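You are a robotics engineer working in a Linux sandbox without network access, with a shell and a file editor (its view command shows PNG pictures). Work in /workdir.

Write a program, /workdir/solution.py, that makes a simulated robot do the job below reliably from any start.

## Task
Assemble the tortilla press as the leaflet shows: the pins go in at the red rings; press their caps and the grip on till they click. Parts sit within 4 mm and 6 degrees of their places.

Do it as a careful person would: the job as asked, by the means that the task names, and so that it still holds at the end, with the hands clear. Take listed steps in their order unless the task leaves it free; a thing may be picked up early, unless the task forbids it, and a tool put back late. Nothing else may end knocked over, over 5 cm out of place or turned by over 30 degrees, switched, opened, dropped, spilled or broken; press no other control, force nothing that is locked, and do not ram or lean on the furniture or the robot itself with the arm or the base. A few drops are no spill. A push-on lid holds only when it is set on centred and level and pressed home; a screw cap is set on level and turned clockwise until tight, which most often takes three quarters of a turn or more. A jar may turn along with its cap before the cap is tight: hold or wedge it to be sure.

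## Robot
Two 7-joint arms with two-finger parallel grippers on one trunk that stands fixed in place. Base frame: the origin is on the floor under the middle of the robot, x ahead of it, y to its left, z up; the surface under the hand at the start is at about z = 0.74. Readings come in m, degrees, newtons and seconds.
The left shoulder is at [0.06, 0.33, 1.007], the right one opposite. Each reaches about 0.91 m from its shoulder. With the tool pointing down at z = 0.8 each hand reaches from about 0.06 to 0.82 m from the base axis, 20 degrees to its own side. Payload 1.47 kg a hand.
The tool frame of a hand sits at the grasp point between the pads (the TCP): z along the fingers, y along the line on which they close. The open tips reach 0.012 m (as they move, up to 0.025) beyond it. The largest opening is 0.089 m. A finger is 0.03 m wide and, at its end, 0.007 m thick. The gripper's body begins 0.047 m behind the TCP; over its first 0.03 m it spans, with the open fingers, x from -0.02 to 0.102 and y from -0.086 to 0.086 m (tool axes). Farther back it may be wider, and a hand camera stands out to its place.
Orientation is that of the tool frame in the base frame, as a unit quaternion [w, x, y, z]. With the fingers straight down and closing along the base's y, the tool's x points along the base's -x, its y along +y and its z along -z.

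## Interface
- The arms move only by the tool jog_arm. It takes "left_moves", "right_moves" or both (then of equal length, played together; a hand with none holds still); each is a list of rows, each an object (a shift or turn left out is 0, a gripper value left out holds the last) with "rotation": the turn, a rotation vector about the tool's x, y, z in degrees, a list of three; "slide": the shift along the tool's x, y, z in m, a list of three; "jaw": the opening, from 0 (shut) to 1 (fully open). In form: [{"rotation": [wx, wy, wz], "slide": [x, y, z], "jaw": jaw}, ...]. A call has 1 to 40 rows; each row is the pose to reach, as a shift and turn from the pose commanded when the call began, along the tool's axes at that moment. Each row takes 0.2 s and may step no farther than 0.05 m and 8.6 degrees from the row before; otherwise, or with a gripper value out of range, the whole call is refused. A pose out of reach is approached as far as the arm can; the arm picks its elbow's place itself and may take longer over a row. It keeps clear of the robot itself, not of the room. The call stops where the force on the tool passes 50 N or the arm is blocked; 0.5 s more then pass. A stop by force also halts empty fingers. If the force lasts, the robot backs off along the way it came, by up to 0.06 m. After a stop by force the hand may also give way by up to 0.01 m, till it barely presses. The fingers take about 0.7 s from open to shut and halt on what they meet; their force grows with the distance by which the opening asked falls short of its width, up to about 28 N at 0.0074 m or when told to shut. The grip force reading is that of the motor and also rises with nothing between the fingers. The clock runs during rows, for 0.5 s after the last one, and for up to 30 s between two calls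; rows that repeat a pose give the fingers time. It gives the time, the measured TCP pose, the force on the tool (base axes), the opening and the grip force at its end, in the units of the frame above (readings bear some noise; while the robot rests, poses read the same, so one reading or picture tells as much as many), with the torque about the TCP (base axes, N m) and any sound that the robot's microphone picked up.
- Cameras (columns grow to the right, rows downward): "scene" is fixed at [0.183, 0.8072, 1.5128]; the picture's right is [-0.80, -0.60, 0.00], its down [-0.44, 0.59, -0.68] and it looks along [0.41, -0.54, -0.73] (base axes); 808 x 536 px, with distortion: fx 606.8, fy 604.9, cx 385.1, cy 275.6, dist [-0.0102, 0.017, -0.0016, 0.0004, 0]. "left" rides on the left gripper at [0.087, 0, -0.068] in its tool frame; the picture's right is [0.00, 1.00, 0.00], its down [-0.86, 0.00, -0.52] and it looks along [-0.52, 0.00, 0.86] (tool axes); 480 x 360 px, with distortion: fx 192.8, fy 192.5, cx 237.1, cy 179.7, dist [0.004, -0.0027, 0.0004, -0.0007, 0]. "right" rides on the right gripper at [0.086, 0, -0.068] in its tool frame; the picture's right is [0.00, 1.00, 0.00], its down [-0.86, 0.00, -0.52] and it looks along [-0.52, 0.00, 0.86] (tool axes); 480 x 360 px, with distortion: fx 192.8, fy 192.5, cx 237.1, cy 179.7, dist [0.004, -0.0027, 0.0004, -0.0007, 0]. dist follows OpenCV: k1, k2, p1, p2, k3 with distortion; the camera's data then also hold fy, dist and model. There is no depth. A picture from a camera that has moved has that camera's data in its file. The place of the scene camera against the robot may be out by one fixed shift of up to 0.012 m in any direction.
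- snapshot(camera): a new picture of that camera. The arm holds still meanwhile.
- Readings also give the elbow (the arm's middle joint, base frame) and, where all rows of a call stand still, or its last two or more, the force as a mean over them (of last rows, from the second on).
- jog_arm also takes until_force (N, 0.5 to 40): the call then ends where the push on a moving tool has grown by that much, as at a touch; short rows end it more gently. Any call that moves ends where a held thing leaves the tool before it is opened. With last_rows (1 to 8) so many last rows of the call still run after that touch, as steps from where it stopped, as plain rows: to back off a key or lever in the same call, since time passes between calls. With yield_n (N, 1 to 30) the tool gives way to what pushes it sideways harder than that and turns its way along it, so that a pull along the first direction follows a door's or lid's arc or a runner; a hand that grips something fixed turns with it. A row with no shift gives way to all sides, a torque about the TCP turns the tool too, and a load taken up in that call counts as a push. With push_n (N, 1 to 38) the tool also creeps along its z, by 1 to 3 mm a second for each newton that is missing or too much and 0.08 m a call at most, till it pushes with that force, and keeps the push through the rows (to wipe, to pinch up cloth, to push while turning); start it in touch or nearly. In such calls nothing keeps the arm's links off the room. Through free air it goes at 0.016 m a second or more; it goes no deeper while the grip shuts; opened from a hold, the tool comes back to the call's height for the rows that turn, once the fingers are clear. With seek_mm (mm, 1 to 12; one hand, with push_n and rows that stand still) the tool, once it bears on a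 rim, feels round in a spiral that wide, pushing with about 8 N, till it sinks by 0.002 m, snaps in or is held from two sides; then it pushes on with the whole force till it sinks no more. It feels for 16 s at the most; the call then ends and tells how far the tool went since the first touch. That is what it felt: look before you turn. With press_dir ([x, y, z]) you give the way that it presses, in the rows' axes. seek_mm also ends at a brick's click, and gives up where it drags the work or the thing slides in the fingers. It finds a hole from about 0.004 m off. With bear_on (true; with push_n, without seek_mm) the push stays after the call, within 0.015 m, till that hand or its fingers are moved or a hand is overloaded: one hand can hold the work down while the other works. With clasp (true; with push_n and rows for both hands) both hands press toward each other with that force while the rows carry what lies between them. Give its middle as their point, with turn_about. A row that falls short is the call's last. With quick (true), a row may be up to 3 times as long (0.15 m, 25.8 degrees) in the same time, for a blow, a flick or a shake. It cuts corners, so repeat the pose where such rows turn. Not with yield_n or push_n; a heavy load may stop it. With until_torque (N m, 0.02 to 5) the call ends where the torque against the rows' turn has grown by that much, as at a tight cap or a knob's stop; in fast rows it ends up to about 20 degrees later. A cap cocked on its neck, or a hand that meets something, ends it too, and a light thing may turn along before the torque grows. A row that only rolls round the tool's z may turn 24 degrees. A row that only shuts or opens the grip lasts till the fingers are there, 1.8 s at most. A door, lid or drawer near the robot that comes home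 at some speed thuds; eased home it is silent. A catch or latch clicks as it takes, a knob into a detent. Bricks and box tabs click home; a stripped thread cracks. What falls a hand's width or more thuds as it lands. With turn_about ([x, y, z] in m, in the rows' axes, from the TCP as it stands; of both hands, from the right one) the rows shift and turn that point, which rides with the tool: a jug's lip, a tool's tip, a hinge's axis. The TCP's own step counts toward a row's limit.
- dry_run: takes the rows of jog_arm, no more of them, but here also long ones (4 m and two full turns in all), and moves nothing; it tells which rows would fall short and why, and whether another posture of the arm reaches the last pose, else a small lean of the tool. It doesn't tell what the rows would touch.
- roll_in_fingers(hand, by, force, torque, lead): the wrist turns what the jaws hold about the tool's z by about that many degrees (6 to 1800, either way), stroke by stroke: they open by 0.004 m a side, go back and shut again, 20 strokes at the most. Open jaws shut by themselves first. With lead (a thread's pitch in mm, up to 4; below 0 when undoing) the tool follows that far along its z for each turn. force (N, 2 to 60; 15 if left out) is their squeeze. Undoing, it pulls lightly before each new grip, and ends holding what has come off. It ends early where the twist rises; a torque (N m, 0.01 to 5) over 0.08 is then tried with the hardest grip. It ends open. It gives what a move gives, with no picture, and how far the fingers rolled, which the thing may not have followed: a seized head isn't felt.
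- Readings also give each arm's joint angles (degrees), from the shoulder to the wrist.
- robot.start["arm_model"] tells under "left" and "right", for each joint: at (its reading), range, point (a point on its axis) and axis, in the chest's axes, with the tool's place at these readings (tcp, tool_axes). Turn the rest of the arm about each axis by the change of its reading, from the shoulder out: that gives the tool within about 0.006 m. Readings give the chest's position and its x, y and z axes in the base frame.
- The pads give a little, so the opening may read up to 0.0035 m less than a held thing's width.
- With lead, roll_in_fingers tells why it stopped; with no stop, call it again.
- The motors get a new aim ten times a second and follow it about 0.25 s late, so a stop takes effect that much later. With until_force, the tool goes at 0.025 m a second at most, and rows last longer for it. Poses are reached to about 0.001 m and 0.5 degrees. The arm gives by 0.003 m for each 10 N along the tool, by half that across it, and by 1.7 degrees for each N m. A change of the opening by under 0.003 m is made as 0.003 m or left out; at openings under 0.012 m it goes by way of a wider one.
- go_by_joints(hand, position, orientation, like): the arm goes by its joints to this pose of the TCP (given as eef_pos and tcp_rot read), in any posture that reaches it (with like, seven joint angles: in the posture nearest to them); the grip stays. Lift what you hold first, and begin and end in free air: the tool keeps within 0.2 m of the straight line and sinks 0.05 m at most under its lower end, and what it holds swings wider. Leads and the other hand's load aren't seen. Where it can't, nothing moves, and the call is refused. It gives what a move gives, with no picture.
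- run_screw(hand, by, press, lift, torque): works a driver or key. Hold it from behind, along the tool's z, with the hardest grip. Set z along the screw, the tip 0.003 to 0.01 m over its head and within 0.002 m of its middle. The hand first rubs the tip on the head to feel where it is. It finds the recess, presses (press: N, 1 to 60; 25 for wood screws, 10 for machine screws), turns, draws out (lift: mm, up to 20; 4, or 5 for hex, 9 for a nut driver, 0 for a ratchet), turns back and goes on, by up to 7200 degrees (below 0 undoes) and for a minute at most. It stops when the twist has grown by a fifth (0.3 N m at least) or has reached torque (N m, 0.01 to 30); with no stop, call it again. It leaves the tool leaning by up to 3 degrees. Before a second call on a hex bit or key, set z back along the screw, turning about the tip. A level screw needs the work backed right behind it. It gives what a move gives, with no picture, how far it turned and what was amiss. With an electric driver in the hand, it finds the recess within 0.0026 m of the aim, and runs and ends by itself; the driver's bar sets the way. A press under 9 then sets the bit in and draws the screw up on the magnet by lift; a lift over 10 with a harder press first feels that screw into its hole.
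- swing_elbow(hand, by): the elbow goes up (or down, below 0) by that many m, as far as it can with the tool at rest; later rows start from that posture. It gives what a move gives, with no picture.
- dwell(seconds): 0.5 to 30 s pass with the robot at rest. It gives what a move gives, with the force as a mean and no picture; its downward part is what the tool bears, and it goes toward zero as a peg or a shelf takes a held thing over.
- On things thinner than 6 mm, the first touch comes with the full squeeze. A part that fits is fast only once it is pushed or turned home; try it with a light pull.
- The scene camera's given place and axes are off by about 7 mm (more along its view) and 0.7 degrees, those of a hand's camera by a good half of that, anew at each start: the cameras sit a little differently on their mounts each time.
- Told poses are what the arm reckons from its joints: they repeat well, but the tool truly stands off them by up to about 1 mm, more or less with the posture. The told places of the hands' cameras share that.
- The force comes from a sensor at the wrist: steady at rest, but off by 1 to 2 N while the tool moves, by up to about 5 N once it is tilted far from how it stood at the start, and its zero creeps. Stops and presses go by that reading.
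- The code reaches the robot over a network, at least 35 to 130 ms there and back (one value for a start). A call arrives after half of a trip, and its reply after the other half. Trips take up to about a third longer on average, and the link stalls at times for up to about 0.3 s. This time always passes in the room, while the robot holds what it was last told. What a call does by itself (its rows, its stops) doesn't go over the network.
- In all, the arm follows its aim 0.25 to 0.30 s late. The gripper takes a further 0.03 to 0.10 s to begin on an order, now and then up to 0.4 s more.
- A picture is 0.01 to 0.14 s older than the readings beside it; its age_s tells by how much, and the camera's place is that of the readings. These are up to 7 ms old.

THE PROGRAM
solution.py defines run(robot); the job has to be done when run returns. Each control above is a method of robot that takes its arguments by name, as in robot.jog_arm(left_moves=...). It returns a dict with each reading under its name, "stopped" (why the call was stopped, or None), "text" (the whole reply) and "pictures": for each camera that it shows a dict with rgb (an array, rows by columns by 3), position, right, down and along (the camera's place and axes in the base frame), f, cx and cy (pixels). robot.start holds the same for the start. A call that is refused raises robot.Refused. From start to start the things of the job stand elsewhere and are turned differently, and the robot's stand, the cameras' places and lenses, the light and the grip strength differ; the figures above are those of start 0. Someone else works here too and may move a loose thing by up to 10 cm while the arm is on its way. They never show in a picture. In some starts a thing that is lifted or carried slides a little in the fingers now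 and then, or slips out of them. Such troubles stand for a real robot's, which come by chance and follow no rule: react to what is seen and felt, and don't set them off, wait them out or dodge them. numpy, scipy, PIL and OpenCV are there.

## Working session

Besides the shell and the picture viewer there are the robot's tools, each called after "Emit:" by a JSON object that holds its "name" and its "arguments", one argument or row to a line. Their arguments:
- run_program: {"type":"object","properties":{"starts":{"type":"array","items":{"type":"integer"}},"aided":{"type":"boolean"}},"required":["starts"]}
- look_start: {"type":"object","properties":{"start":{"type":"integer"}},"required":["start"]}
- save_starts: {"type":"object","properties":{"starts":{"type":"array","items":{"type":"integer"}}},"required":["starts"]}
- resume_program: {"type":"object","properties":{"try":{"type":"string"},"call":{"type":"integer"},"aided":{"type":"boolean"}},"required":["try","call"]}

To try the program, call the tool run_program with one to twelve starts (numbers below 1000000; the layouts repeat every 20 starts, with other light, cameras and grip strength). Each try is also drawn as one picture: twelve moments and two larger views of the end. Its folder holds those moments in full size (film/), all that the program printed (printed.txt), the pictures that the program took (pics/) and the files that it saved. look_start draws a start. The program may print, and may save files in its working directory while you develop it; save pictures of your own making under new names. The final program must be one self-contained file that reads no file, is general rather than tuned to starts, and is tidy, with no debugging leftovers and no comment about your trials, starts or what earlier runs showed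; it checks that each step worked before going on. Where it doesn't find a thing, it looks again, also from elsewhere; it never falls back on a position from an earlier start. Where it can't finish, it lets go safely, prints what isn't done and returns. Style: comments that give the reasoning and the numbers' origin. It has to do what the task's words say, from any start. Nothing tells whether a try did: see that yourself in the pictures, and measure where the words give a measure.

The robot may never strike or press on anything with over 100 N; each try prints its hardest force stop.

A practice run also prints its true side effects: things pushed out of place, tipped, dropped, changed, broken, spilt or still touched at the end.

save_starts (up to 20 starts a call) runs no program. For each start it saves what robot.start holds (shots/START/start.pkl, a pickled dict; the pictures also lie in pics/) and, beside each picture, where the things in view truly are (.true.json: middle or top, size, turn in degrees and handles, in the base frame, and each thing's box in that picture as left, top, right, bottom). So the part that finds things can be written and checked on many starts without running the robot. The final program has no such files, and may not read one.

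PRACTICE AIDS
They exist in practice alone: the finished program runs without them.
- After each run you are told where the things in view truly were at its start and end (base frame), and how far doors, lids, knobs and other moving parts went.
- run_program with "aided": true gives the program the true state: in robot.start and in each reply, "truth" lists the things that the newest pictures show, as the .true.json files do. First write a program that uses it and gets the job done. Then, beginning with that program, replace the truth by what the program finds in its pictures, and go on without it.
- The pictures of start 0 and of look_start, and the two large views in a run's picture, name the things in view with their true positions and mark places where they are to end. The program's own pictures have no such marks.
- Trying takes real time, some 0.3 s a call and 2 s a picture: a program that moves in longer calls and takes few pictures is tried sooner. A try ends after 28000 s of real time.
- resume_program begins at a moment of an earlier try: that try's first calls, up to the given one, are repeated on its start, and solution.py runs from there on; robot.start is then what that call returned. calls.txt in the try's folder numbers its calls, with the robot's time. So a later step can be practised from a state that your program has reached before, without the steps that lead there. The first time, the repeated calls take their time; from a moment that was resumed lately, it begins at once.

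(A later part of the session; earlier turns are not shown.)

Emit:
{"name": "run_program", "arguments": {
  "starts": [20,21,22,23,25,26,28,30]
}}

```text
start 20: the program ran to its end; ended at 1147 s after 532 calls; force stops 0; side effects: none; picture: runs/010_start20/film.png
truly, at the start (base frame, m): press base middle [0.634, 0.201, 0.796], turned -89.0 degrees; press lid middle [0.585, 0.478, 0.763], turned -24.0 degrees; press lever middle [0.733, 0.071, 0.754], turned -90.0 degrees; hinge pin middle [0.436, -0.091, 0.76], turned -94.0 degrees; hinge pin middle [0.49, -0.095, 0.76], turned -94.0 degrees; lever grip middle [0.673, 0.001, 0.752], turned -65.0 degrees; end cap middle [0.556, -0.02, 0.751], turned 39.0 degrees; end cap middle [0.538, -0.118, 0.751], turned -14.0 degrees; pin rest middle [0.463, -0.088, 0.75], turned -94.0 degrees
truly, at the end (base frame, m): press base middle [0.631, 0.211, 0.796], turned -84.0 degrees; press lid middle [0.651, 0.214, 0.793], turned -84.0 degrees; press lever middle [0.608, 0.209, 0.831], turned -84.0 degrees; hinge pin middle [0.747, 0.223, 0.794], turned -174.0 degrees; hinge pin middle [0.515, 0.196, 0.83], turned -83.0 degrees; lever grip middle [0.859, 0.172, 0.754], turned 139.0 degrees; end cap middle [0.509, 0.25, 0.83], turned -174.0 degrees; end cap middle [0.742, 0.277, 0.794], turned -174.0 degrees; pin rest middle [0.463, -0.088, 0.75], turned -93.0 degrees; drip pan middle [0.575, 0.705, 0.752], turned 0.0 degrees; brass wing nut middle [0.435, 0.785, 0.75], turned -90.0 degrees; pressure knob middle [0.56, 0.795, 0.779], turned -90.0 degrees; brass wing nut middle [0.495, 0.785, 0.75], turned -90.0 degrees; parts board middle [0.56, 0.855, 0.758], turned -90.0 degrees; lower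 bearing middle [0.435, 0.86, 0.753], turned -90.0 degrees; upper bearing middle [0.497, 0.86, 0.775], turned -90.0 degrees
#87 lid's pin: the lid's pin does not go in
#133 lid's pin: the lid's pin does not go in
#182 lid's pin: the lid's pin does not go in
#407 grip: the grip is not where it was
#408 grip: the grip is not where it was
#499 grip: the grip slipped out of the fingers
#532 grip: the grip is not to be found
#532 calls 532 real 1479 cpu 38

start 21: the program ran to its end; ended at 414 s after 174 calls; force stops 0; side effects: none; picture: runs/010_start21/film.png
truly, at the start (base frame, m): press base middle [0.558, 0.111, 0.796], turned 83.0 degrees; press lid middle [0.643, 0.384, 0.763], turned -18.0 degrees; press lever middle [0.584, -0.052, 0.754], turned -89.0 degrees; hinge pin middle [0.467, -0.182, 0.76], turned -108.0 degrees; hinge pin middle [0.518, -0.199, 0.76], turned -108.0 degrees; lever grip middle [0.73, -0.128, 0.752], turned -93.0 degrees; end cap middle [0.657, -0.133, 0.751], turned 40.0 degrees; end cap middle [0.606, -0.226, 0.751], turned 29.0 degrees; pin rest middle [0.494, -0.186, 0.75], turned -108.0 degrees
truly, at the end (base frame, m): press base middle [0.558, 0.111, 0.796], turned 83.0 degrees; press lid middle [0.538, 0.114, 0.793], turned 83.0 degrees; press lever middle [0.584, -0.052, 0.754], turned -89.0 degrees; lever grip middle [0.73, -0.128, 0.752], turned -93.0 degrees; end cap middle [0.606, -0.226, 0.751], turned 29.0 degrees; crank handle middle [0.675, 0.701, 0.752], turned 148.0 degrees; pressure knob middle [0.56, 0.695, 0.779], turned -90.0 degrees; drip pan middle [0.575, 0.605, 0.752], turned 0.0 degrees; wringer crank middle [0.677, 0.79, 0.751], turned 0.0 degrees; parts board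 middle [0.56, 0.755, 0.758], turned -90.0 degrees; coil spring middle [0.56, 0.765, 0.761], turned -90.0 degrees; brass wing nut middle [0.495, 0.685, 0.75], turned -90.0 degrees; tortilla press leaflet middle [0.889, 0.315, 0.873], turned -90.0 degrees
#160 lid's pin's cap: it is not in its place
#172 lid's pin's cap: the cap is not where it was
#173 lid's pin's cap: the cap is not where it was
#174 lid's pin's cap: the cap is not where it was
#174 calls 174 real 506 cpu 23

start 22: the program ran to its end; ended at 280 s after 134 calls; force stops 0; side effects: none; picture: runs/010_start22/film.png
truly, at the start (base frame, m): press base middle [0.601, 0.152, 0.796], turned -96.0 degrees; press lid middle [0.651, 0.418, 0.763], turned 61.0 degrees; press lever middle [0.659, 0.005, 0.754], turned -90.0 degrees; hinge pin middle [0.507, -0.082, 0.76], turned -103.0 degrees; hinge pin middle [0.56, -0.094, 0.76], turned -103.0 degrees; lever grip middle [0.64, -0.1, 0.752], turned -63.0 degrees; end cap middle [0.703, -0.077, 0.751], turned 8.0 degrees; end cap middle [0.844, -0.135, 0.751], turned 21.0 degrees; pin rest middle [0.534, -0.083, 0.75], turned -103.0 degrees
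truly, at the end (base frame, m): press base middle [0.601, 0.152, 0.796], turned -96.0 degrees; press lid middle [0.622, 0.15, 0.793], turned -97.0 degrees; press lever middle [0.659, 0.005, 0.754], turned -90.0 degrees; hinge pin middle [0.507, -0.082, 0.76], turned -103.0 degrees; hinge pin middle [0.56, -0.094, 0.76], turned -103.0 degrees; lever grip middle [0.64, -0.1, 0.752], turned -63.0 degrees; end cap middle [0.703, -0.077, 0.751], turned 8.0 degrees; end cap middle [0.844, -0.135, 0.751], turned 21.0 degrees; pin rest middle [0.534, -0.083, 0.75], turned -103.0 degrees; tortilla press leaflet middle [0.928, 0.361, 0.873], turned -87.0 degrees
#56 lid: it is not in its place
#83 lid: the lid is not to be found
#116 lid: the lid is not to be found
#134 lid: the lid was not where it had been
#134 calls 134 real 336 cpu 37

start 23: the program ran to its end; ended at 685 s after 332 calls; force stops 0; side effects: press pin1 is still touched; picture: runs/010_start23/film.png
truly, at the start (base frame, m): press base middle [0.584, 0.074, 0.796], turned -91.0 degrees; press lid middle [0.586, 0.352, 0.763], turned -112.0 degrees; press lever middle [0.674, -0.118, 0.754], turned -94.0 degrees; hinge pin middle [0.475, -0.19, 0.76], turned -87.0 degrees; hinge pin middle [0.529, -0.188, 0.76], turned -87.0 degrees; lever grip middle [0.597, -0.058, 0.752], turned -82.0 degrees; end cap middle [0.704, -0.269, 0.751], turned 0.0 degrees; end cap middle [0.731, -0.208, 0.751], turned 40.0 degrees; pin rest middle [0.502, -0.184, 0.75], turned -87.0 degrees
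truly, at the end (base frame, m): press base middle [0.58, 0.086, 0.796], turned -98.0 degrees; press lid middle [0.6, 0.084, 0.793], turned -98.0 degrees; press lever middle [0.529, 0.095, 0.831], turned 82.0 degrees; hinge pin middle [0.696, 0.068, 0.794], turned -19.0 degrees; hinge pin middle [0.454, 0.028, 0.831], turned -9.0 degrees; lever grip middle [0.597, -0.058, 0.752], turned -82.0 degrees; end cap middle [0.703, 0.122, 0.794], turned 172.0 degrees; end cap middle [0.731, -0.208, 0.751], turned 40.0 degrees; pin rest middle [0.502, -0.184, 0.75], turned -87.0 degrees; tortilla press leaflet middle [0.874, 0.348, 0.873], turned -86.0 degrees; drip pan middle [0.575, 0.555, 0.752], turned 0.0 degrees
#32 lid: the lid has moved
#258 lever's pin: the lever's pin does not go in
#282 lever's pin: the lever's pin does not go in
#307 lever's pin: the lever's pin does not go in
#332 lever's pin: the lever's pin does not go in
#332 calls 332 real 832 cpu 33

start 25: the program ran to its end; ended at 258 s after 132 calls; force stops 0; side effects: none; picture: runs/010_start25/film.png
truly, at the start (base frame, m): press base middle [0.608, 0.303, 0.796], turned -80.0 degrees; press lid middle [0.574, 0.57, 0.763], turned 1.0 degrees; press lever middle [0.749, 0.113, 0.754], turned -94.0 degrees; hinge pin middle [0.498, 0.012, 0.76], turned -95.0 degrees; hinge pin middle [0.552, 0.008, 0.76], turned -95.0 degrees; lever grip middle [0.803, 0.012, 0.752], turned -114.0 degrees; end cap middle [0.645, 0.006, 0.751], turned 42.0 degrees; end cap middle [0.662, -0.075, 0.751], turned 3.0 degrees; pin rest middle [0.525, 0.015, 0.75], turned -95.0 degrees
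truly, at the end (base frame, m): press base middle [0.608, 0.303, 0.796], turned -80.0 degrees; press lid middle [0.574, 0.57, 0.763], turned 1.0 degrees; press lever middle [0.749, 0.113, 0.754], turned -94.0 degrees; hinge pin middle [0.498, 0.012, 0.76], turned -95.0 degrees; hinge pin middle [0.552, 0.008, 0.76], turned -95.0 degrees; lever grip middle [0.803, 0.012, 0.752], turned -114.0 degrees; end cap middle [0.645, 0.006, 0.751], turned 42.0 degrees; end cap middle [0.662, -0.075, 0.751], turned 3.0 degrees; pin rest middle [0.525, 0.015, 0.75], turned -95.0 degrees; drip pan middle [0.625, 0.755, 0.752], turned 0.0 degrees; brass wing nut middle [0.545, 0.835, 0.75], turned -90.0 degrees; pressure knob middle [0.61, 0.845, 0.779], turned -90.0 degrees
#51 lid: the base is not to be found
#78 lid: the base is not to be found
#105 lid: the base is not to be found
#132 lid: the base is not to be found
#132 calls 132 real 301 cpu 30

start 26: the program ran to its end; ended at 976 s after 444 calls; force stops 0; side effects: none; picture: runs/010_start26/film.png
truly, at the start (base frame, m): press base middle [0.639, 0.146, 0.796], turned -86.0 degrees; press lid middle [0.626, 0.448, 0.763], turned 146.0 degrees; press lever middle [0.625, -0.001, 0.754], turned -86.0 degrees; hinge pin middle [0.528, -0.168, 0.76], turned -104.0 degrees; hinge pin middle [0.58, -0.181, 0.76], turned -104.0 degrees; lever grip middle [0.766, -0.111, 0.752], turned -84.0 degrees; end cap middle [0.583, -0.093, 0.751], turned 28.0 degrees; end cap middle [0.726, -0.171, 0.751], turned 13.0 degrees; pin rest middle [0.556, -0.17, 0.75], turned -104.0 degrees
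truly, at the end (base frame, m): press base middle [0.641, 0.147, 0.796], turned -87.0 degrees; press lid middle [0.661, 0.148, 0.793], turned -87.0 degrees; press lever middle [0.618, 0.145, 0.831], turned -87.0 degrees; hinge pin middle [0.524, 0.138, 0.83], turned -88.0 degrees; hinge pin middle [0.756, 0.152, 0.794], turned -177.0 degrees; lever grip middle [0.766, -0.111, 0.752], turned -84.0 degrees; end cap middle [0.521, 0.193, 0.83], turned -177.0 degrees; end cap middle [0.753, 0.207, 0.794], turned -177.0 degrees; pin rest middle [0.555, -0.17, 0.75], turned -105.0 degrees; brass wing nut middle [0.485, 0.735, 0.75], turned -90.0 degrees; brass wing nut middle [0.545, 0.735, 0.75], turned -90.0 degrees; drip pan middle [0.625, 0.655, 0.752], turned 0.0 degrees; pressure knob middle [0.61, 0.745, 0.779], turned -90.0 degrees; lower bearing middle [0.485, 0.81, 0.753], turned -90.0 degrees; upper bearing middle [0.547, 0.81, 0.775], turned -90.0 degrees; parts board middle [0.61, 0.805, 0.758], turned -90.0 degrees
#94 lid's pin: the lid's pin does not go in
#166 lid's pin's cap: the left hand met something on its way
#173 lid's pin's cap: the cap was not where it had been
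#178 lid's pin's cap: the left hand met something on its way
#254 lever: the lever was not where it had been
#319 lever's pin: the lever's pin does not go in
#441 grip: the bore of the grip is not to be seen
#442 grip: the grip is not where it was
#443 grip: the grip is not where it was
#444 grip: the grip is not where it was
#444 calls 444 real 1224 cpu 40

start 28: the program ran to its end; ended at 764 s after 329 calls; force stops 0; side effects: none; picture: runs/010_start28/film.png
truly, at the start (base frame, m): press base middle [0.519, 0.132, 0.796], turned -178.0 degrees; press lid middle [0.538, 0.407, 0.763], turned -179.0 degrees; press lever middle [0.612, -0.051, 0.754], turned -94.0 degrees; hinge pin middle [0.422, -0.184, 0.76], turned -104.0 degrees; hinge pin middle [0.474, -0.197, 0.76], turned -104.0 degrees; lever grip middle [0.682, -0.136, 0.752], turned -107.0 degrees; end cap middle [0.596, -0.159, 0.751], turned 34.0 degrees; end cap middle [0.544, -0.206, 0.751], turned -21.0 degrees; pin rest middle [0.449, -0.185, 0.75], turned -104.0 degrees
truly, at the end (base frame, m): press base middle [0.521, 0.132, 0.796], turned -178.0 degrees; press lid middle [0.523, 0.112, 0.793], turned -178.0 degrees; press lever middle [0.523, 0.157, 0.831], turned -177.0 degrees; hinge pin middle [0.516, 0.25, 0.83], turned -88.0 degrees; hinge pin middle [0.523, 0.016, 0.794], turned 92.0 degrees; lever grip middle [0.529, 0.038, 0.831], turned -177.0 degrees; end cap middle [0.57, 0.251, 0.83], turned 92.0 degrees; end cap middle [0.577, 0.018, 0.794], turned 91.0 degrees; brass wing nut middle [0.435, 0.685, 0.75], turned -90.0 degrees; pressure knob middle [0.56, 0.695, 0.779], turned -90.0 degrees; drip pan middle [0.575, 0.605, 0.752],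 turned 0.0 degrees; pin rest middle [0.449, -0.185, 0.75], turned -104.0 degrees; lower bearing middle [0.435, 0.76, 0.753], turned -90.0 degrees; parts board middle [0.56, 0.755, 0.758], turned -90.0 degrees; upper bearing middle [0.497, 0.76, 0.775], turned -90.0 degrees; tortilla press leaflet middle [0.808, 0.29, 0.873], turned -100.0 degrees
#329 calls 329 real 925 cpu 30

start 30: the program ran to its end; ended at 415 s after 180 calls; force stops 0; side effects: none; picture: runs/010_start30/film.png
truly, at the start (base frame, m): press base middle [0.611, 0.138, 0.796], turned -91.0 degrees; press lid middle [0.616, 0.41, 0.763], turned 130.0 degrees; press lever middle [0.636, -0.062, 0.754], turned -87.0 degrees; hinge pin middle [0.47, -0.19, 0.76], turned -103.0 degrees; hinge pin middle [0.522, -0.202, 0.76], turned -103.0 degrees; lever grip middle [0.597, -0.128, 0.752], turned -95.0 degrees; end cap middle [0.68, -0.166, 0.751], turned -3.0 degrees; end cap middle [0.781, -0.158, 0.751], turned 4.0 degrees; pin rest middle [0.497, -0.191, 0.75], turned -103.0 degrees
truly, at the end (base frame, m): press base middle [0.612, 0.141, 0.796], turned -89.0 degrees; press lid middle [0.632, 0.141, 0.793], turned -90.0 degrees; press lever middle [0.636, -0.062, 0.754], turned -87.0 degrees; hinge pin middle [0.47, -0.19, 0.76], turned -121.0 degrees; hinge pin middle [0.728, 0.137, 0.794], turned -179.0 degrees; lever grip middle [0.597, -0.128, 0.752], turned -95.0 degrees; end cap middle [0.68, -0.166, 0.751], turned -3.0 degrees; end cap middle [0.781, -0.158, 0.751], turned 4.0 degrees; pin rest middle [0.497, -0.191, 0.75], turned -103.0 degrees; pressure knob middle [0.56, 0.695, 0.779], turned -90.0 degrees; drip pan middle [0.575, 0.605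, 0.752], turned 0.0 degrees; parts board middle [0.56, 0.755, 0.758], turned -90.0 degrees
#91 lid's pin: the lid's pin does not go in
#156 lid's pin's cap: the cap was not where it had been
#164 lid's pin's cap: the cap was not where it had been
#172 lid's pin's cap: the cap was not where it had been
#180 lid's pin's cap: the cap was not where it had been
#180 calls 180 real 523 cpu 57
```

```bash
cd /workdir && ls && wc -l src/* && cat src/g_handler.py
```

```text
__pycache__
dev
exp
pics
runs
shots
solution.py
src
start0
tmp
  211 src/a_geometry.py
  173 src/b_parts.py
  396 src/c_vision.py
  154 src/d_world.py
  153 src/e_arms.py
  270 src/f_planner.py
  292 src/g_handler.py
  280 src/h_job.py
 1929 total


# ---------------------------------------------------------------------------------------- handling

# The force reading is off by up to 2 N in motion, and the base starts to slide at 4 to 7 N.
TOUCH, BUMP = 4.0, 10.0


class Handler:
    """Looks, moves and handles parts, and keeps the world up to date with all of it."""

    def __init__(self, robot):
        self.robot, self.arms, self.world = robot, Arms(robot), World()
        self.planner = Planner(self.world, self.arms)
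        self.cameras = {hand: Camera() for hand in SIDE}
        self.latest = {hand: self.view_of(hand, robot.start) for hand in SIDE}
        self.busy = set()  # hands that must stay where they are while the other one moves

    def held(self, hand):
        return next((part for part in self.world.parts if part.hand == hand), None)

    def body(self, hand):
        return hand_shape(self.arms.opening[hand]), self.arms.tool[hand]

    def view_of(self, hand, reply):
        return View(reply["pictures"][hand], self.cameras[hand], self.arms.opening[hand], self.body(OTHER[hand]))

    def look(self, hand):
        view = self.latest[hand] = self.view_of(hand, self.robot.snapshot(camera=hand))
        self.arms.tool[hand] = view.tool
        self.track()
        return view

    def track(self):
        """Carry the held parts along with the hands, and notice when the jaws have closed on nothing."""
        for hand in SIDE:
            part = self.held(hand)
            if part:
                self.world.put(part, self.arms.tool[hand] @ inv(part.grasp))
                if self.arms.opening[hand] < part.width - 6 * MM:
                    part.hand = None
                    if part is not self.world.base:
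                        part.pose = None
                    raise Setback(f"the {part.name} slipped out of the fingers")

    def feel(self, hand, waypoints, force, opening=None, pace=0.02):
        """Move until the force has grown by so much. Returns whether the move was cut short."""
        stopped = self.arms.follow(hand, waypoints, opening, pace, until_force=force)
        self.track()
        return stopped is not None

    def creep(self, hand, waypoints, opening=None):
        """Move among the things, where nothing should be touched."""
        if self.feel(hand, waypoints, BUMP, opening):
            raise Setback(f"the {hand} hand met something on its way")

    def clearance(self, hand, tool, opening):
        """The least gap that the hand and its load would have at a pose."""
        part = self.held(hand)
        obstacles = self.world.obstacles(part) + [self.body(OTHER[hand])]
        least = gap(hand_shape(opening), tool, obstacles)
        return min(least, gap(part.shape, tool @ inv(part.grasp), obstacles)) if part else least

    def aloft(self, hand, tool):
        """A pose raised until the hand and its load are at the cruising height."""
        part, corners = self.held(hand), hand_shape(self.arms.opening[hand]).corners
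        if part:
            corners = np.vstack([corners, carry(inv(part.grasp), part.shape.corners)])
        return shifted(tool, UP * max(0, CRUISE - carry(tool, corners)[:, 2].min()))

    def route(self, hand, goal, opening, onward):
        """A clear way at the cruising height to above the goal: direct, higher, or nearer the robot."""
        start, top = self.arms.tool[hand], self.aloft(hand, goal)
        least = min(0.015, *(self.clearance(hand, end, opening) - MM for end in (start, top)))
        back = unit((shoulder(hand) - (start + top)[:3, 3] / 2) * (1, 1, 0))
        for inward, upward in ((0, 0), (0.05, 0.02), (0.1, 0.05), (0.18, 0.08)):
            detour = inward * back + upward * UP
            path = [self.aloft(hand, pose) for pose in
                    self.arms.arc(hand, shifted(start, detour), shifted(top, detour))] + [top]
            if (all(self.clearance(hand, pose, opening) > least for pose in path)
                    and self.arms.reaches(hand, path + [goal, *onward])):
                return path
        return None

    def travel(self, hand, goal, opening=None, onward=()):
        """Go up, across and down to a pose from which the `onward` ones are in reach."""
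        if OTHER[hand] not in self.busy:
            try:
                self.park(OTHER[hand])
            except Setback:  # perhaps this arm is in the other's way
                self.park(hand)
                self.park(OTHER[hand])
        self.fly(hand, goal, opening, onward)

    def fly(self, hand, goal, opening=None, onward=()):
        distance, angle = apart(self.arms.tool[hand], goal)
        if distance > 0.03 or angle > 15:
            self.straight(hand, self.aloft(hand, self.arms.tool[hand]))
            widest = max(self.arms.opening[hand], opening or 0)
            path = self.route(hand, goal, widest, onward)
            if path is None:
                self.arms.raise_elbow(hand)
                path = self.route(hand, goal, widest, onward)
            if path is None:
                self.arms.failed[hand] += list(onward) or [goal]
                raise Setback(f"the {hand} arm finds no way to where it is needed")
            stopped = self.arms.follow(hand, path, opening)
            self.track()
            if stopped:
                raise Setback(f"the {hand} arm was stopped on its way")
        self.straight(hand, goal, opening)

    def straight(self, hand, goal, opening=None):
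        distance, angle = apart(self.arms.tool[hand], goal)
        if distance > 2 * MM or angle > 1 or (opening is not None and abs(opening - self.arms.opening[hand]) > 4 * MM):
            self.creep(hand, [goal], opening)

    def park(self, hand):
        """Take a hand out of the way, to its own side, with its last joint in mid-range."""
        spot = tool_at((0.4, 0.52 * SIDE[hand], 1.0), 130 * SIDE[hand])
        if apart(self.arms.tool[hand], spot)[0] > 0.02:
            self.fly(hand, spot)
            self.arms.reset_posture(hand)

    def observe(self, points, distance, rays, coming=()):
        """Picture some points with a free hand: if possible from that far and along one of the `rays`.

        The hand also keeps clear of the poses to which the other one is `coming`.
        """
        hands = [hand for hand in SIDE if hand not in self.busy and not self.held(hand)]
        leans = [(0, 0)] + [size * frame(yaw=way)[:2, 0] for size in (20, 40) for way in range(0, 360, 45)]
        turns = np.array([tool_at((0, 0, 0), spin, lean) for spin in range(0, 360, 30) for lean in leans])
        # The points may come in mid-picture, or 20 degrees above or below it.
        aims = [carry(TOLD_MOUNT, distance * scale * unit(np.array([0, down, 1])))
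                for scale in (1, 1.3, 1.7) for down in (-0.36, 0, 0.36)]
        tools = np.vstack([shifted(turns, points.mean(0) - turns[:, :3, :3] @ aim) for aim in aims])
        sights = points.mean(0) - (tools @ TOLD_MOUNT)[:, :3, 3]
        costs = 8 * (1 - (unit(sights) @ unit(np.array(rays)).T).max(1)) + 2 * (norm(sights, axis=1) / distance - 1)
        costs = np.tile(costs, (len(hands), 1))
        for table, hand in zip(costs, hands):
            table += self.planner.effort(hand, tools) + norm(tools[:, :3, 3] - self.arms.tool[hand][:3, 3], axis=1)
            table += np.abs(posture(hand, tools)[1] - self.arms.roll[hand]) / 400
            if OTHER[hand] not in hands:
                table += 3 * np.max([crowding(hand, tools, pose) for pose in (self.arms.tool[OTHER[hand]], *coming)], 0)

        def outlook(side, k):
            hand = hands[side]
            fixed = [] if OTHER[hand] in hands else [self.body(OTHER[hand])]
            if gap(hand_shape(OPEN), tools[k], self.world.obstacles() + fixed) < 0.025:
                return np.inf, None
            shown = self.latest[hand].moved(tools[k], fixed).shows(points, self.world.things()).mean()
            return 3 * (1 - shown), (hand, tools[k])

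        choice = cheapest(costs, outlook)[1]
        if choice is None:
            raise Setback("there is no place to look from")
        self.travel(*choice, OPEN)
        return self.look(choice[0])

    def inspect(self, part, ray=-UP):
        """A picture that a part fills well, of the sides that face upward."""
        points = carry(part.pose, part.shape.points[part.shape.rank < 120 / len(part.shape.rank)])
        size = norm(part.shape.high - part.shape.low)
        return self.observe(points + 3 * MM * UP, 0.14 + 0.35 * size, [ray])

    def sweep(self):
        """Picture the bench from three sides with each free hand, from 0.28 m above it."""
        views = []
        for hand, stops in (("left", ((0.62, 0.38, 90), (0.60, 0.30, 180), (0.58, 0.25, 270))),
                            ("right", ((0.62, -0.1, -90), (0.64, -0.1, -180), (0.58, -0.03, -270)))):
            for x, y, spin in stops if hand not in self.busy and not self.held(hand) else ():
                tools = [tool_at((x - back, y, 0.95), spin) for back in (0, 0.05, 0.1, 0.15)]
                tool = next((t for t in tools if gap(hand_shape(OPEN), t, self.world.room) > 0.02), tools[-1])
                with contextlib.suppress(Setback):  # a view that cannot be had is left out
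                    self.travel(hand, tool, OPEN)
                    views.append(self.look(hand))
        return views

    def survey(self):
        """Learn the cameras' offsets and colours, the room, and where the parts lie."""
        world, views = self.world, list(self.latest.values())
        for view in views:
            learn_wood([view])
        world.map_room(views)
        views += self.sweep()
        for camera in self.cameras.values():
            calibrate_on_fingers([view for view in views if view.camera is camera])
            learn_wood([view for view in views if view.camera is camera])
        world.map_room(views)
        # Until the cameras are calibrated their views disagree, so each part is first fitted in one.
        calibrate_on_parts([part for part in world.parts[:4] if world.search(part, views, 1)], views)
        for part in world.parts:
            world.recognise(part, views)
        calibrate_on_parts([part for part in world.parts[:6] if part.pose is not None], views)
        world.find_rest(views)

    def locate(self, part):
        """Look for a part round its last place, from two sides, and then all over the bench."""
        views, ray = [], -UP
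        if part.last_place is not None:
            around = rod([(10, 200)], 12, axis=2) + (*part.last_place, BENCH)
            for _ in range(2):
                views.append(self.observe(around, 0.27, [ray]))
                if self.world.recognise(part, views):
                    return
                ray = unit(views[-1].eye - around.mean(0)) * (1, 1, 0) - UP
        if not self.world.search(part, views + self.sweep()):
            raise Setback(f"the {part.name} is not to be found")

    def find_mouth(self, part):
        """Look at the ends of a cap or the grip from low down, until one of them shows the bore."""
        views = []
        for turn in (0, 180, 90, 180):
            part.pose = part.pose @ frame(yaw=turn)
            views.append(self.inspect(part, -part.pose[:3, 0] - 0.7 * UP))
            fit, pose = self.world.best_fit(part, [part.pose], views)
            if fit < CONVINCING and len(views) == 1:
                raise Setback(f"the {part.name} is not where it was")
            if fit > CONVINCING:
                part.pose = pose
                shade = bore_shade(part, pose, views[-1], self.world.things(part))
                if shade and shade[0] > 0.25:
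                    part.mouth_known = True
                    return
        raise Setback(f"the bore of the {part.name} is not to be seen")

    def pick(self, part, hand, grasp, width):
        """Hover over a part, measure it afresh, and take it."""
        planned = part.pose
        self.travel(hand, planned @ grasp @ HOVER, width + SPARE, [planned @ grasp])
        known = part.mouth_known
        if not self.world.recognise(part, [self.look(hand)]):
            self.locate(part)
            raise Setback(f"the {part.name} was not where it had been")
        distance, angle = apart(planned, part.pose)
        if distance > 0.008 or angle > 12 or known != part.mouth_known:
            raise Setback(f"the {part.name} has moved")
        self.creep(hand, [part.pose @ grasp @ HOVER, part.pose @ grasp])
        self.arms.set_jaw(hand, 0)
        # The reading may be up to 3.5 mm under the width.
        if not -5 * MM < self.arms.opening[hand] - width < 2.5 * MM:
            self.let_go(hand, width)
            raise Setback(f"the fingers missed the {part.name}")
        # The pads centre and square the part; only what lies in their plane stays as it was.
        slip = untwist(inv(grasp) @ inv(part.pose) @ self.arms.tool[hand]) * (1, 0, 1, 0, 1, 0)
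        part.hand, part.grasp, part.width, part.origin = hand, grasp @ twist(slip), width, part.pose
        self.track()

    def let_go(self, hand, width):
        part = self.held(hand)
        if part:
            part.hand = None
        self.arms.set_jaw(hand, max(width, self.arms.opening[hand]) + RELEASE)
        self.feel(hand, [self.arms.tool[hand] @ HOVER], BUMP)

    def check_hold(self, part, view):
        """Measure how a part sits in the fingers: as it was taken, unless it has plainly slid."""
        tool = self.arms.tool[part.hand]
        told = 0.2 if view.camera is self.cameras[part.hand] else 1.5  # the two arms disagree a little
        droop = 7 if part in self.world.pins else 0.7  # only a pin is held far from its centre of mass
        firm, loose = (spread(part.pose, tool @ frame(z=0.015), (slide, told, slide), (told / 3, turn, told / 3))
                       for slide, turn in ((1.5, droop), (8, 12)))
        fit, pose = self.world.refit(part, part.pose, [view], firm, loose)
        if fit > FAIR:
            part.pose, part.grasp = pose, inv(pose) @ tool

    def lay_down(self, part, pose):
        hand = part.hand
        self.travel(hand, shifted(pose, 0.03 * UP) @ part.grasp, onward=[pose @ part.grasp])
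        self.check_hold(part, self.look(hand))
        self.feel(hand, [shifted(pose, rise * UP) @ part.grasp for rise in (0.03, 0)], TOUCH)
        self.let_go(hand, part.width)
        part.pose = pose

    def fetch(self, part, goal):
        """Get a part into a hand, held so that it can go on to the goal. Returns its pose there."""
        for _ in range(3):
            if part.hand:
                plan = self.planner.transfer(part, part.pose, goal)[1]
                if plan:
                    return plan[3]
                self.lay_down(part, part.origin)
            if part.pose is None:
                self.locate(part)
            if not part.mouth_known:
                self.find_mouth(part)
            (hand, grasp, width, end), final = self.planner.first_leg(part, goal)
            self.pick(part, hand, grasp, width)
            if final:
                return end
            self.lay_down(part, end)
        raise Setback(f"the {part.name} cannot be taken the right way")
```

```bash
cd /workdir && cat src/h_job.py
```

```text
# --------------------------------------------------------------------------------------------- job

ATTEMPTS = 4  # for each step
SLIDE = 6.0  # enough for a pin's cone to centre itself, and too little to slide the base and lid
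HARDEST_PUSH = 36.0  # push fits take up to 30 N
# Where a part is blocked although it looks lined up, it is tried this far to each side.
NUDGES = np.array([(0, 0), (1.5, 0), (-1.5, 0), (0, 1.5), (0, -1.5)]) * MM


class Assembly(Handler):
    """The leaflet's steps."""

    def __init__(self, robot):
        super().__init__(robot)
        world, base = self.world, self.world.base
        lever_home = frame(0, (LEVER_BORE[0] - LEVER_HOLE[0]) * MM, (LEVER_BORE[1] - LEVER_HOLE[1]) * MM)
        grip_home = frame(0, (LEVER_HALF + GRIP_HALF) * MM, LEVER_HOLE[1] * MM, yaw=-90)

        def hinge(name, pin, cap, bore):
            # The pin's head ends against the post with the red ring; the cap goes on its far end.
            home = frame((POST_OUTER + HEAD_HALF) * MM, bore[0] * MM, bore[1] * MM, yaw=180)
            butt = pin, carry(home, np.array([-HEAD_HALF * MM, 0, 0])), 10.5
            cap_home = home @ frame((PIN_END - CAP_DEPTH + CAP_HALF) * MM, yaw=180)
            ring, post = (Part("landmark", kind) for kind in landmark_kinds(bore))
            # The tip meets the first post 99 mm short of home, the part between the posts at 75 mm
            # and the second post at 38 mm; it halts just past each. The cap meets the tip at 13 mm.
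            return [Seat(f"{name} pin", pin, base, home, (122, 88, 64, 28, 0), 8, ring),
                    Seat(f"{name} pin's cap", cap, base, cap_home, (24, 0), 2, post, butt)]

        # The lid and the lever first halt just over the tall posts. The grip meets its peg at 29 mm.
        self.seats = [Seat("lid", world.lid, base, frame(z=LID_SEAT * MM), (92, 48, -1), 3),
                      *hinge("lid's", world.pins[0], world.caps[0], LID_BORE),
                      Seat("lever", world.lever, base, lever_home, (46, 6, -1), 3),
                      *hinge("lever's", world.pins[1], world.caps[1], LEVER_BORE),
                      Seat("grip", world.grip, world.lever, grip_home, (42, 0), 3, world.lever,
                           (world.lever, np.array([0, -LEVER_HALF, LEVER_HOLE[1]]) * MM, 13))]
        self.base_lost = False
        # For each push fit, its two outer faces in the press frame, with x pointing inward.
        self.presses = {}
        for seat in self.seats:
            if seat.butt:
                anchor = lever_home if seat.anchor is world.lever else np.eye(4)
                butt = frame(*seat.butt[1], yaw=heading(-seat.home[:, 0]))
                self.presses[seat] = anchor @ np.array([seat.home @ frame(seat.part.shape.low[0]), butt])

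    def measure_base(self, view):
        """Measure the base as this arm sees it: a little tilt takes up the error of the arm's told pose."""
        world, base = self.world, self.world.base
        level = frame(*base.pose[:2, 3], BENCH, heading(base.pose[:, 0]))
        firm = spread(level, view.tool, (1.2,) * 3, (0.3,) * 3)
        fit, pose = world.refit(base, level, [view], firm, on_level(level))
        if fit > FAIR:
            world.put(base, pose)
        elif not world.search(base, [view]):
            self.base_lost = True
            raise Setback("the base is not where it was")

    def measure_seated(self, seat, view):
        """Measure a part that was left in its seat. Returns whether it is to be seen there."""
        guess = seat.target(max(0, seat.misfit()[0]) * seat.axial)
        if seat.axial:
            firm, loose = (spread(guess, guess, (along, 0.6, 0.6), (20, 0.7, 0.7)) for along in (2.5, 14))
        else:
            firm = spread(guess, guess, (2.5, 2.5, 0.5), (0.4, 0.2, 1.5))
            loose = spread(guess, guess, (6, 6, 6), (4, 4, 4))
        fit, pose = self.world.refit(seat.part, guess, [view], firm, loose)
        if fit > FAIR:
            self.world.put(seat.part, pose)
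        return fit > FAIR

    def seat_of(self, part):
        return next(seat for seat in self.seats if seat.part is part)

    def station_base(self, seat):
        """Slide the base by one of its posts, if the arms could not do the remaining steps where it is."""
        base, remaining = self.world.base, self.seats[self.seats.index(seat):]
        plan = self.planner.better_station([self.presses[s] for s in remaining if s.butt])
        if plan:
            hand, grasp, width, end = plan
            self.pick(base, hand, grasp, width)
            self.feel(hand, [end @ base.grasp], 20)
            self.let_go(hand, width)
            self.measure_base(self.inspect(base))

    def back_up(self, seat):
        """Set the shut fingertips of the free hand against the far end of a push fit."""
        hand, props = OTHER[seat.part.hand], self.planner.props(seat)
        costs = self.planner.prop_costs(hand, props, seat.target() @ seat.part.grasp)
        if not np.isfinite(costs.min()):
            raise Setback(f"the {hand} hand cannot back the {seat.name}")
        tool = props[0][costs.argmin()]
        self.travel(hand, shifted(tool, 0.025 * seat.way), 0, [shifted(tool, -0.005 * seat.way)])
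        self.feel(hand, [tool], TOUCH, pace=0.004)
        self.busy.add(hand)

    def watch(self, seat):
        """Put the free hand where it sees the press, and the lid or lever from the side; returns its view."""
        part, base = seat.part, self.world.base
        points = [carry(thing.pose, thing.shape.corners) for thing in (base, seat.anchor if seat.axial else part)]
        rays = [base.pose[:3, :3] @ (x, y, -1.3) for x in (-1, 1) for y in (-0.7, 0, 0.7)] + [-UP] * seat.axial
        return self.observe(np.vstack(points) + 3 * MM * UP, 0.28, rays, [seat.target() @ part.grasp])

    def sight(self, seat, view):
        """Measure the press in the watching hand's view, and the held part too if it is a big one."""
        self.measure_base(view)
        if seat.anchor is not self.world.base:
            self.measure_seated(self.seat_of(seat.anchor), view)
        if not seat.axial:
            self.check_hold(seat.part, view)
        _, off, angle = seat.misfit()
        if off > 0.015 or angle > 20:
            raise Setback(f"the {seat.name} is far off its line")

    def line_up(self, seat):
        """Look along a held part at its seat. Returns by how much this arm sees the seat elsewhere.

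        With both in one picture, the errors of the arms' told poses drop out.
        """
        part, landmark, expected = seat.part, seat.landmark, seat.anchor.pose
        view = self.look(part.hand)
        self.check_hold(part, view)
        errors = spread(expected, seat.target(), (0.7, 1.5, 1.5), (0.2,) * 3)
        others = self.world.things(seat.anchor)
        pose = fit_pose(landmark, expected, errors, [view], others)
        point = carry(seat.target(seat.stops[0]), part.shape.high * (1, 0, 0))
        seen = agreement(landmark, pose, [view], others) > FAIR
        return seen * (carry(pose @ inv(expected), point) - point)

    def advance(self, seat, offset, stop, force):
        """Bring a held part onto its line, `offset` aside, and along it to a stop. Returns how far it got."""
        part = seat.part
        poses = [shifted(seat.target(short), offset) @ part.grasp for short in (seat.misfit()[0], stop)]
        self.feel(part.hand, poses, force, pace=0.003)
        return seat.misfit()[0]

    def nudges(self, seat):
        return iter(NUDGES @ (seat.target()[:3, 1:3] if seat.axial else seat.target()[:3, :2]).T)

    def guide(self, seat):
        """Move a held part home from stop to stop; where it is blocked, back off and try a little aside."""
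        hand, nudges = seat.part.hand, self.nudges(seat)
        nudge, offset = next(nudges), np.zeros(3)
        for _ in range(15):
            short = seat.misfit()[0]
            if seat.axial and short > seat.stops[0] - 5 * MM:
                offset = self.line_up(seat)
            stop = next((stop for stop in seat.stops if stop < short - 5 * MM), seat.stops[-1])
            if self.advance(seat, offset + nudge, stop, SLIDE if seat.axial else TOUCH) < seat.slack:
                return
            # The look also tells whether the part has only pushed the base ahead of it.
            self.sight(seat, self.look(OTHER[hand]))
            short = seat.misfit()[0]
            if short > stop + 3 * MM:
                nudge = next(nudges, None)
                if nudge is None:
                    break
                outside = seat.axial and short > seat.stops[1] + 5 * MM
                back = seat.stops[0] - short if outside else 5 * MM
                self.feel(hand, [shifted(self.arms.tool[hand], -back * seat.way)], BUMP)
        raise Setback(f"the {seat.name} does not go in")

    def squeeze(self, hand, way, depth):
        """Press the hands together until something clicks. Returns whether it did.

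        Each arm yields like a spring of about 1.1 N/mm, so both have to lean in if the press is to
        stay where it is. `depth` is how far they must have closed by the time the push is firm.
        """
        arms, other = self.arms, OTHER[hand]
        start = {side: arms.tool[side][:3, 3] for side in SIDE}
        aims, zero = dict(start), arms.force[hand] - arms.force[other]
        push, step = 0.0, 3 * MM
        try:
            for _ in range(25):
                gone = {side: (arms.tool[side][:3, 3] - start[side]) @ way for side in SIDE}
                if arms.clicked or push > HARDEST_PUSH or (push > 12 and gone[hand] - gone[other] < depth):
                    break
                shifts = {hand: step * way, other: -(gone[other] + step * (push > 2.5)) * way}
                aims = {side: aims[side] + shifts[side] for side in SIDE}
                arms.shift_both(shifts)
                self.track()
                push = (zero - arms.force[hand] + arms.force[other]) @ way / 2
        finally:
            arms.shift_both({side: arms.tool[side][:3, 3] - aims[side] + back * way
                             for side, back in ((hand, -MM), (other, 2 * MM))})
        return arms.clicked

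    def press(self, seat):
        """Push a held cap or the grip on, against the other hand, until it clicks."""
        hand, offset = seat.part.hand, self.line_up(seat)
        self.advance(seat, offset, seat.stops[0] - 6 * MM, TOUCH)
        self.back_up(seat)
        self.arms.clicked = False
        for nudge in self.nudges(seat):
            short = self.advance(seat, offset + nudge, 0, TOUCH)
            # It meets its peg 11 to 13 mm past the first stop; 6 mm farther it is surely on.
            depth = short - (seat.stops[0] - 18 * MM)
            seat.clicked = self.squeeze(hand, seat.way, depth)
            self.track()
            if seat.clicked or seat.misfit()[0] < seat.stops[0] - 18 * MM:
                return
            self.feel(hand, [shifted(self.arms.tool[hand], -5 * MM * seat.way)], BUMP)
        raise Setback(f"the {seat.name} does not go on")

    def mount(self, seat):
        part = seat.part
        end = self.fetch(part, self.planner.goal_for(seat))
        hand = part.hand
        short, off, _ = seat.misfit()
        if off > 0.005 or short > seat.stops[0]:
            hover = shifted(end, -seat.stops[0] * seat.way)
            self.travel(hand, hover @ part.grasp, onward=[end @ part.grasp])
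        self.busy = {hand}
        self.sight(seat, self.watch(seat))
        if seat.butt:
            self.press(seat)
        else:
            self.guide(seat)
        self.world.mounted.append(part)
        self.let_go(hand, part.width)
        if seat.butt:
            self.feel(OTHER[hand], [shifted(self.arms.tool[OTHER[hand]], 0.02 * seat.way)], BUMP)
        self.busy = set()

    def examine(self, seat):
        """Look whether a part sits in its place; if not, it counts as loose again."""
        part, view = seat.part, self.inspect(seat.part)
        self.measure_base(view)
        for earlier in self.seats[:self.seats.index(seat)]:
            if not earlier.axial:
                self.measure_seated(earlier, view)
        seen = self.measure_seated(seat, view)
        short, off, angle = seat.misfit()
        if not seen or short > seat.slack or off > 0.003 or angle > 4 or (seat.butt and not seat.clicked):
            self.world.mounted.remove(part)
            if not seen:
                part.pose = None
            raise Setback("it is not in its place")

    def recover(self, seat):
        """After a setback, draw both hands back from the press; a held part stays held."""
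        for hand in SIDE:
            tool = self.arms.tool[hand]
            if hand == seat.part.hand:
                short, off, _ = seat.misfit()
                if off < 0.015 and short < seat.stops[0]:
                    self.feel(hand, [shifted(tool, (short - seat.stops[0]) * seat.way)], 20)
            elif self.held(hand):
                self.let_go(hand, self.held(hand).width)
            elif self.clearance(hand, tool, self.arms.opening[hand]) < 0.008:
                self.feel(hand, [tool @ HOVER], 20)

    def complete(self, seat):
        self.arms.failed = {hand: [] for hand in SIDE}
        for attempt in range(ATTEMPTS):
            try:
                self.busy = set()
                if attempt:
                    self.recover(seat)
                if self.base_lost or self.world.base.pose is None:
                    self.locate(self.world.base)
                    self.base_lost = False
                if seat.part not in self.world.mounted:
                    if not seat.part.hand:
                        self.station_base(seat)
                    self.mount(seat)
                self.examine(seat)
                return True
            except Setback as setback:
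                print(f"{seat.name}: {setback}")
        return False


def run(robot):
    job = Assembly(robot)
    job.survey()
    for seat in job.seats:
        if not job.complete(seat):
            break
```

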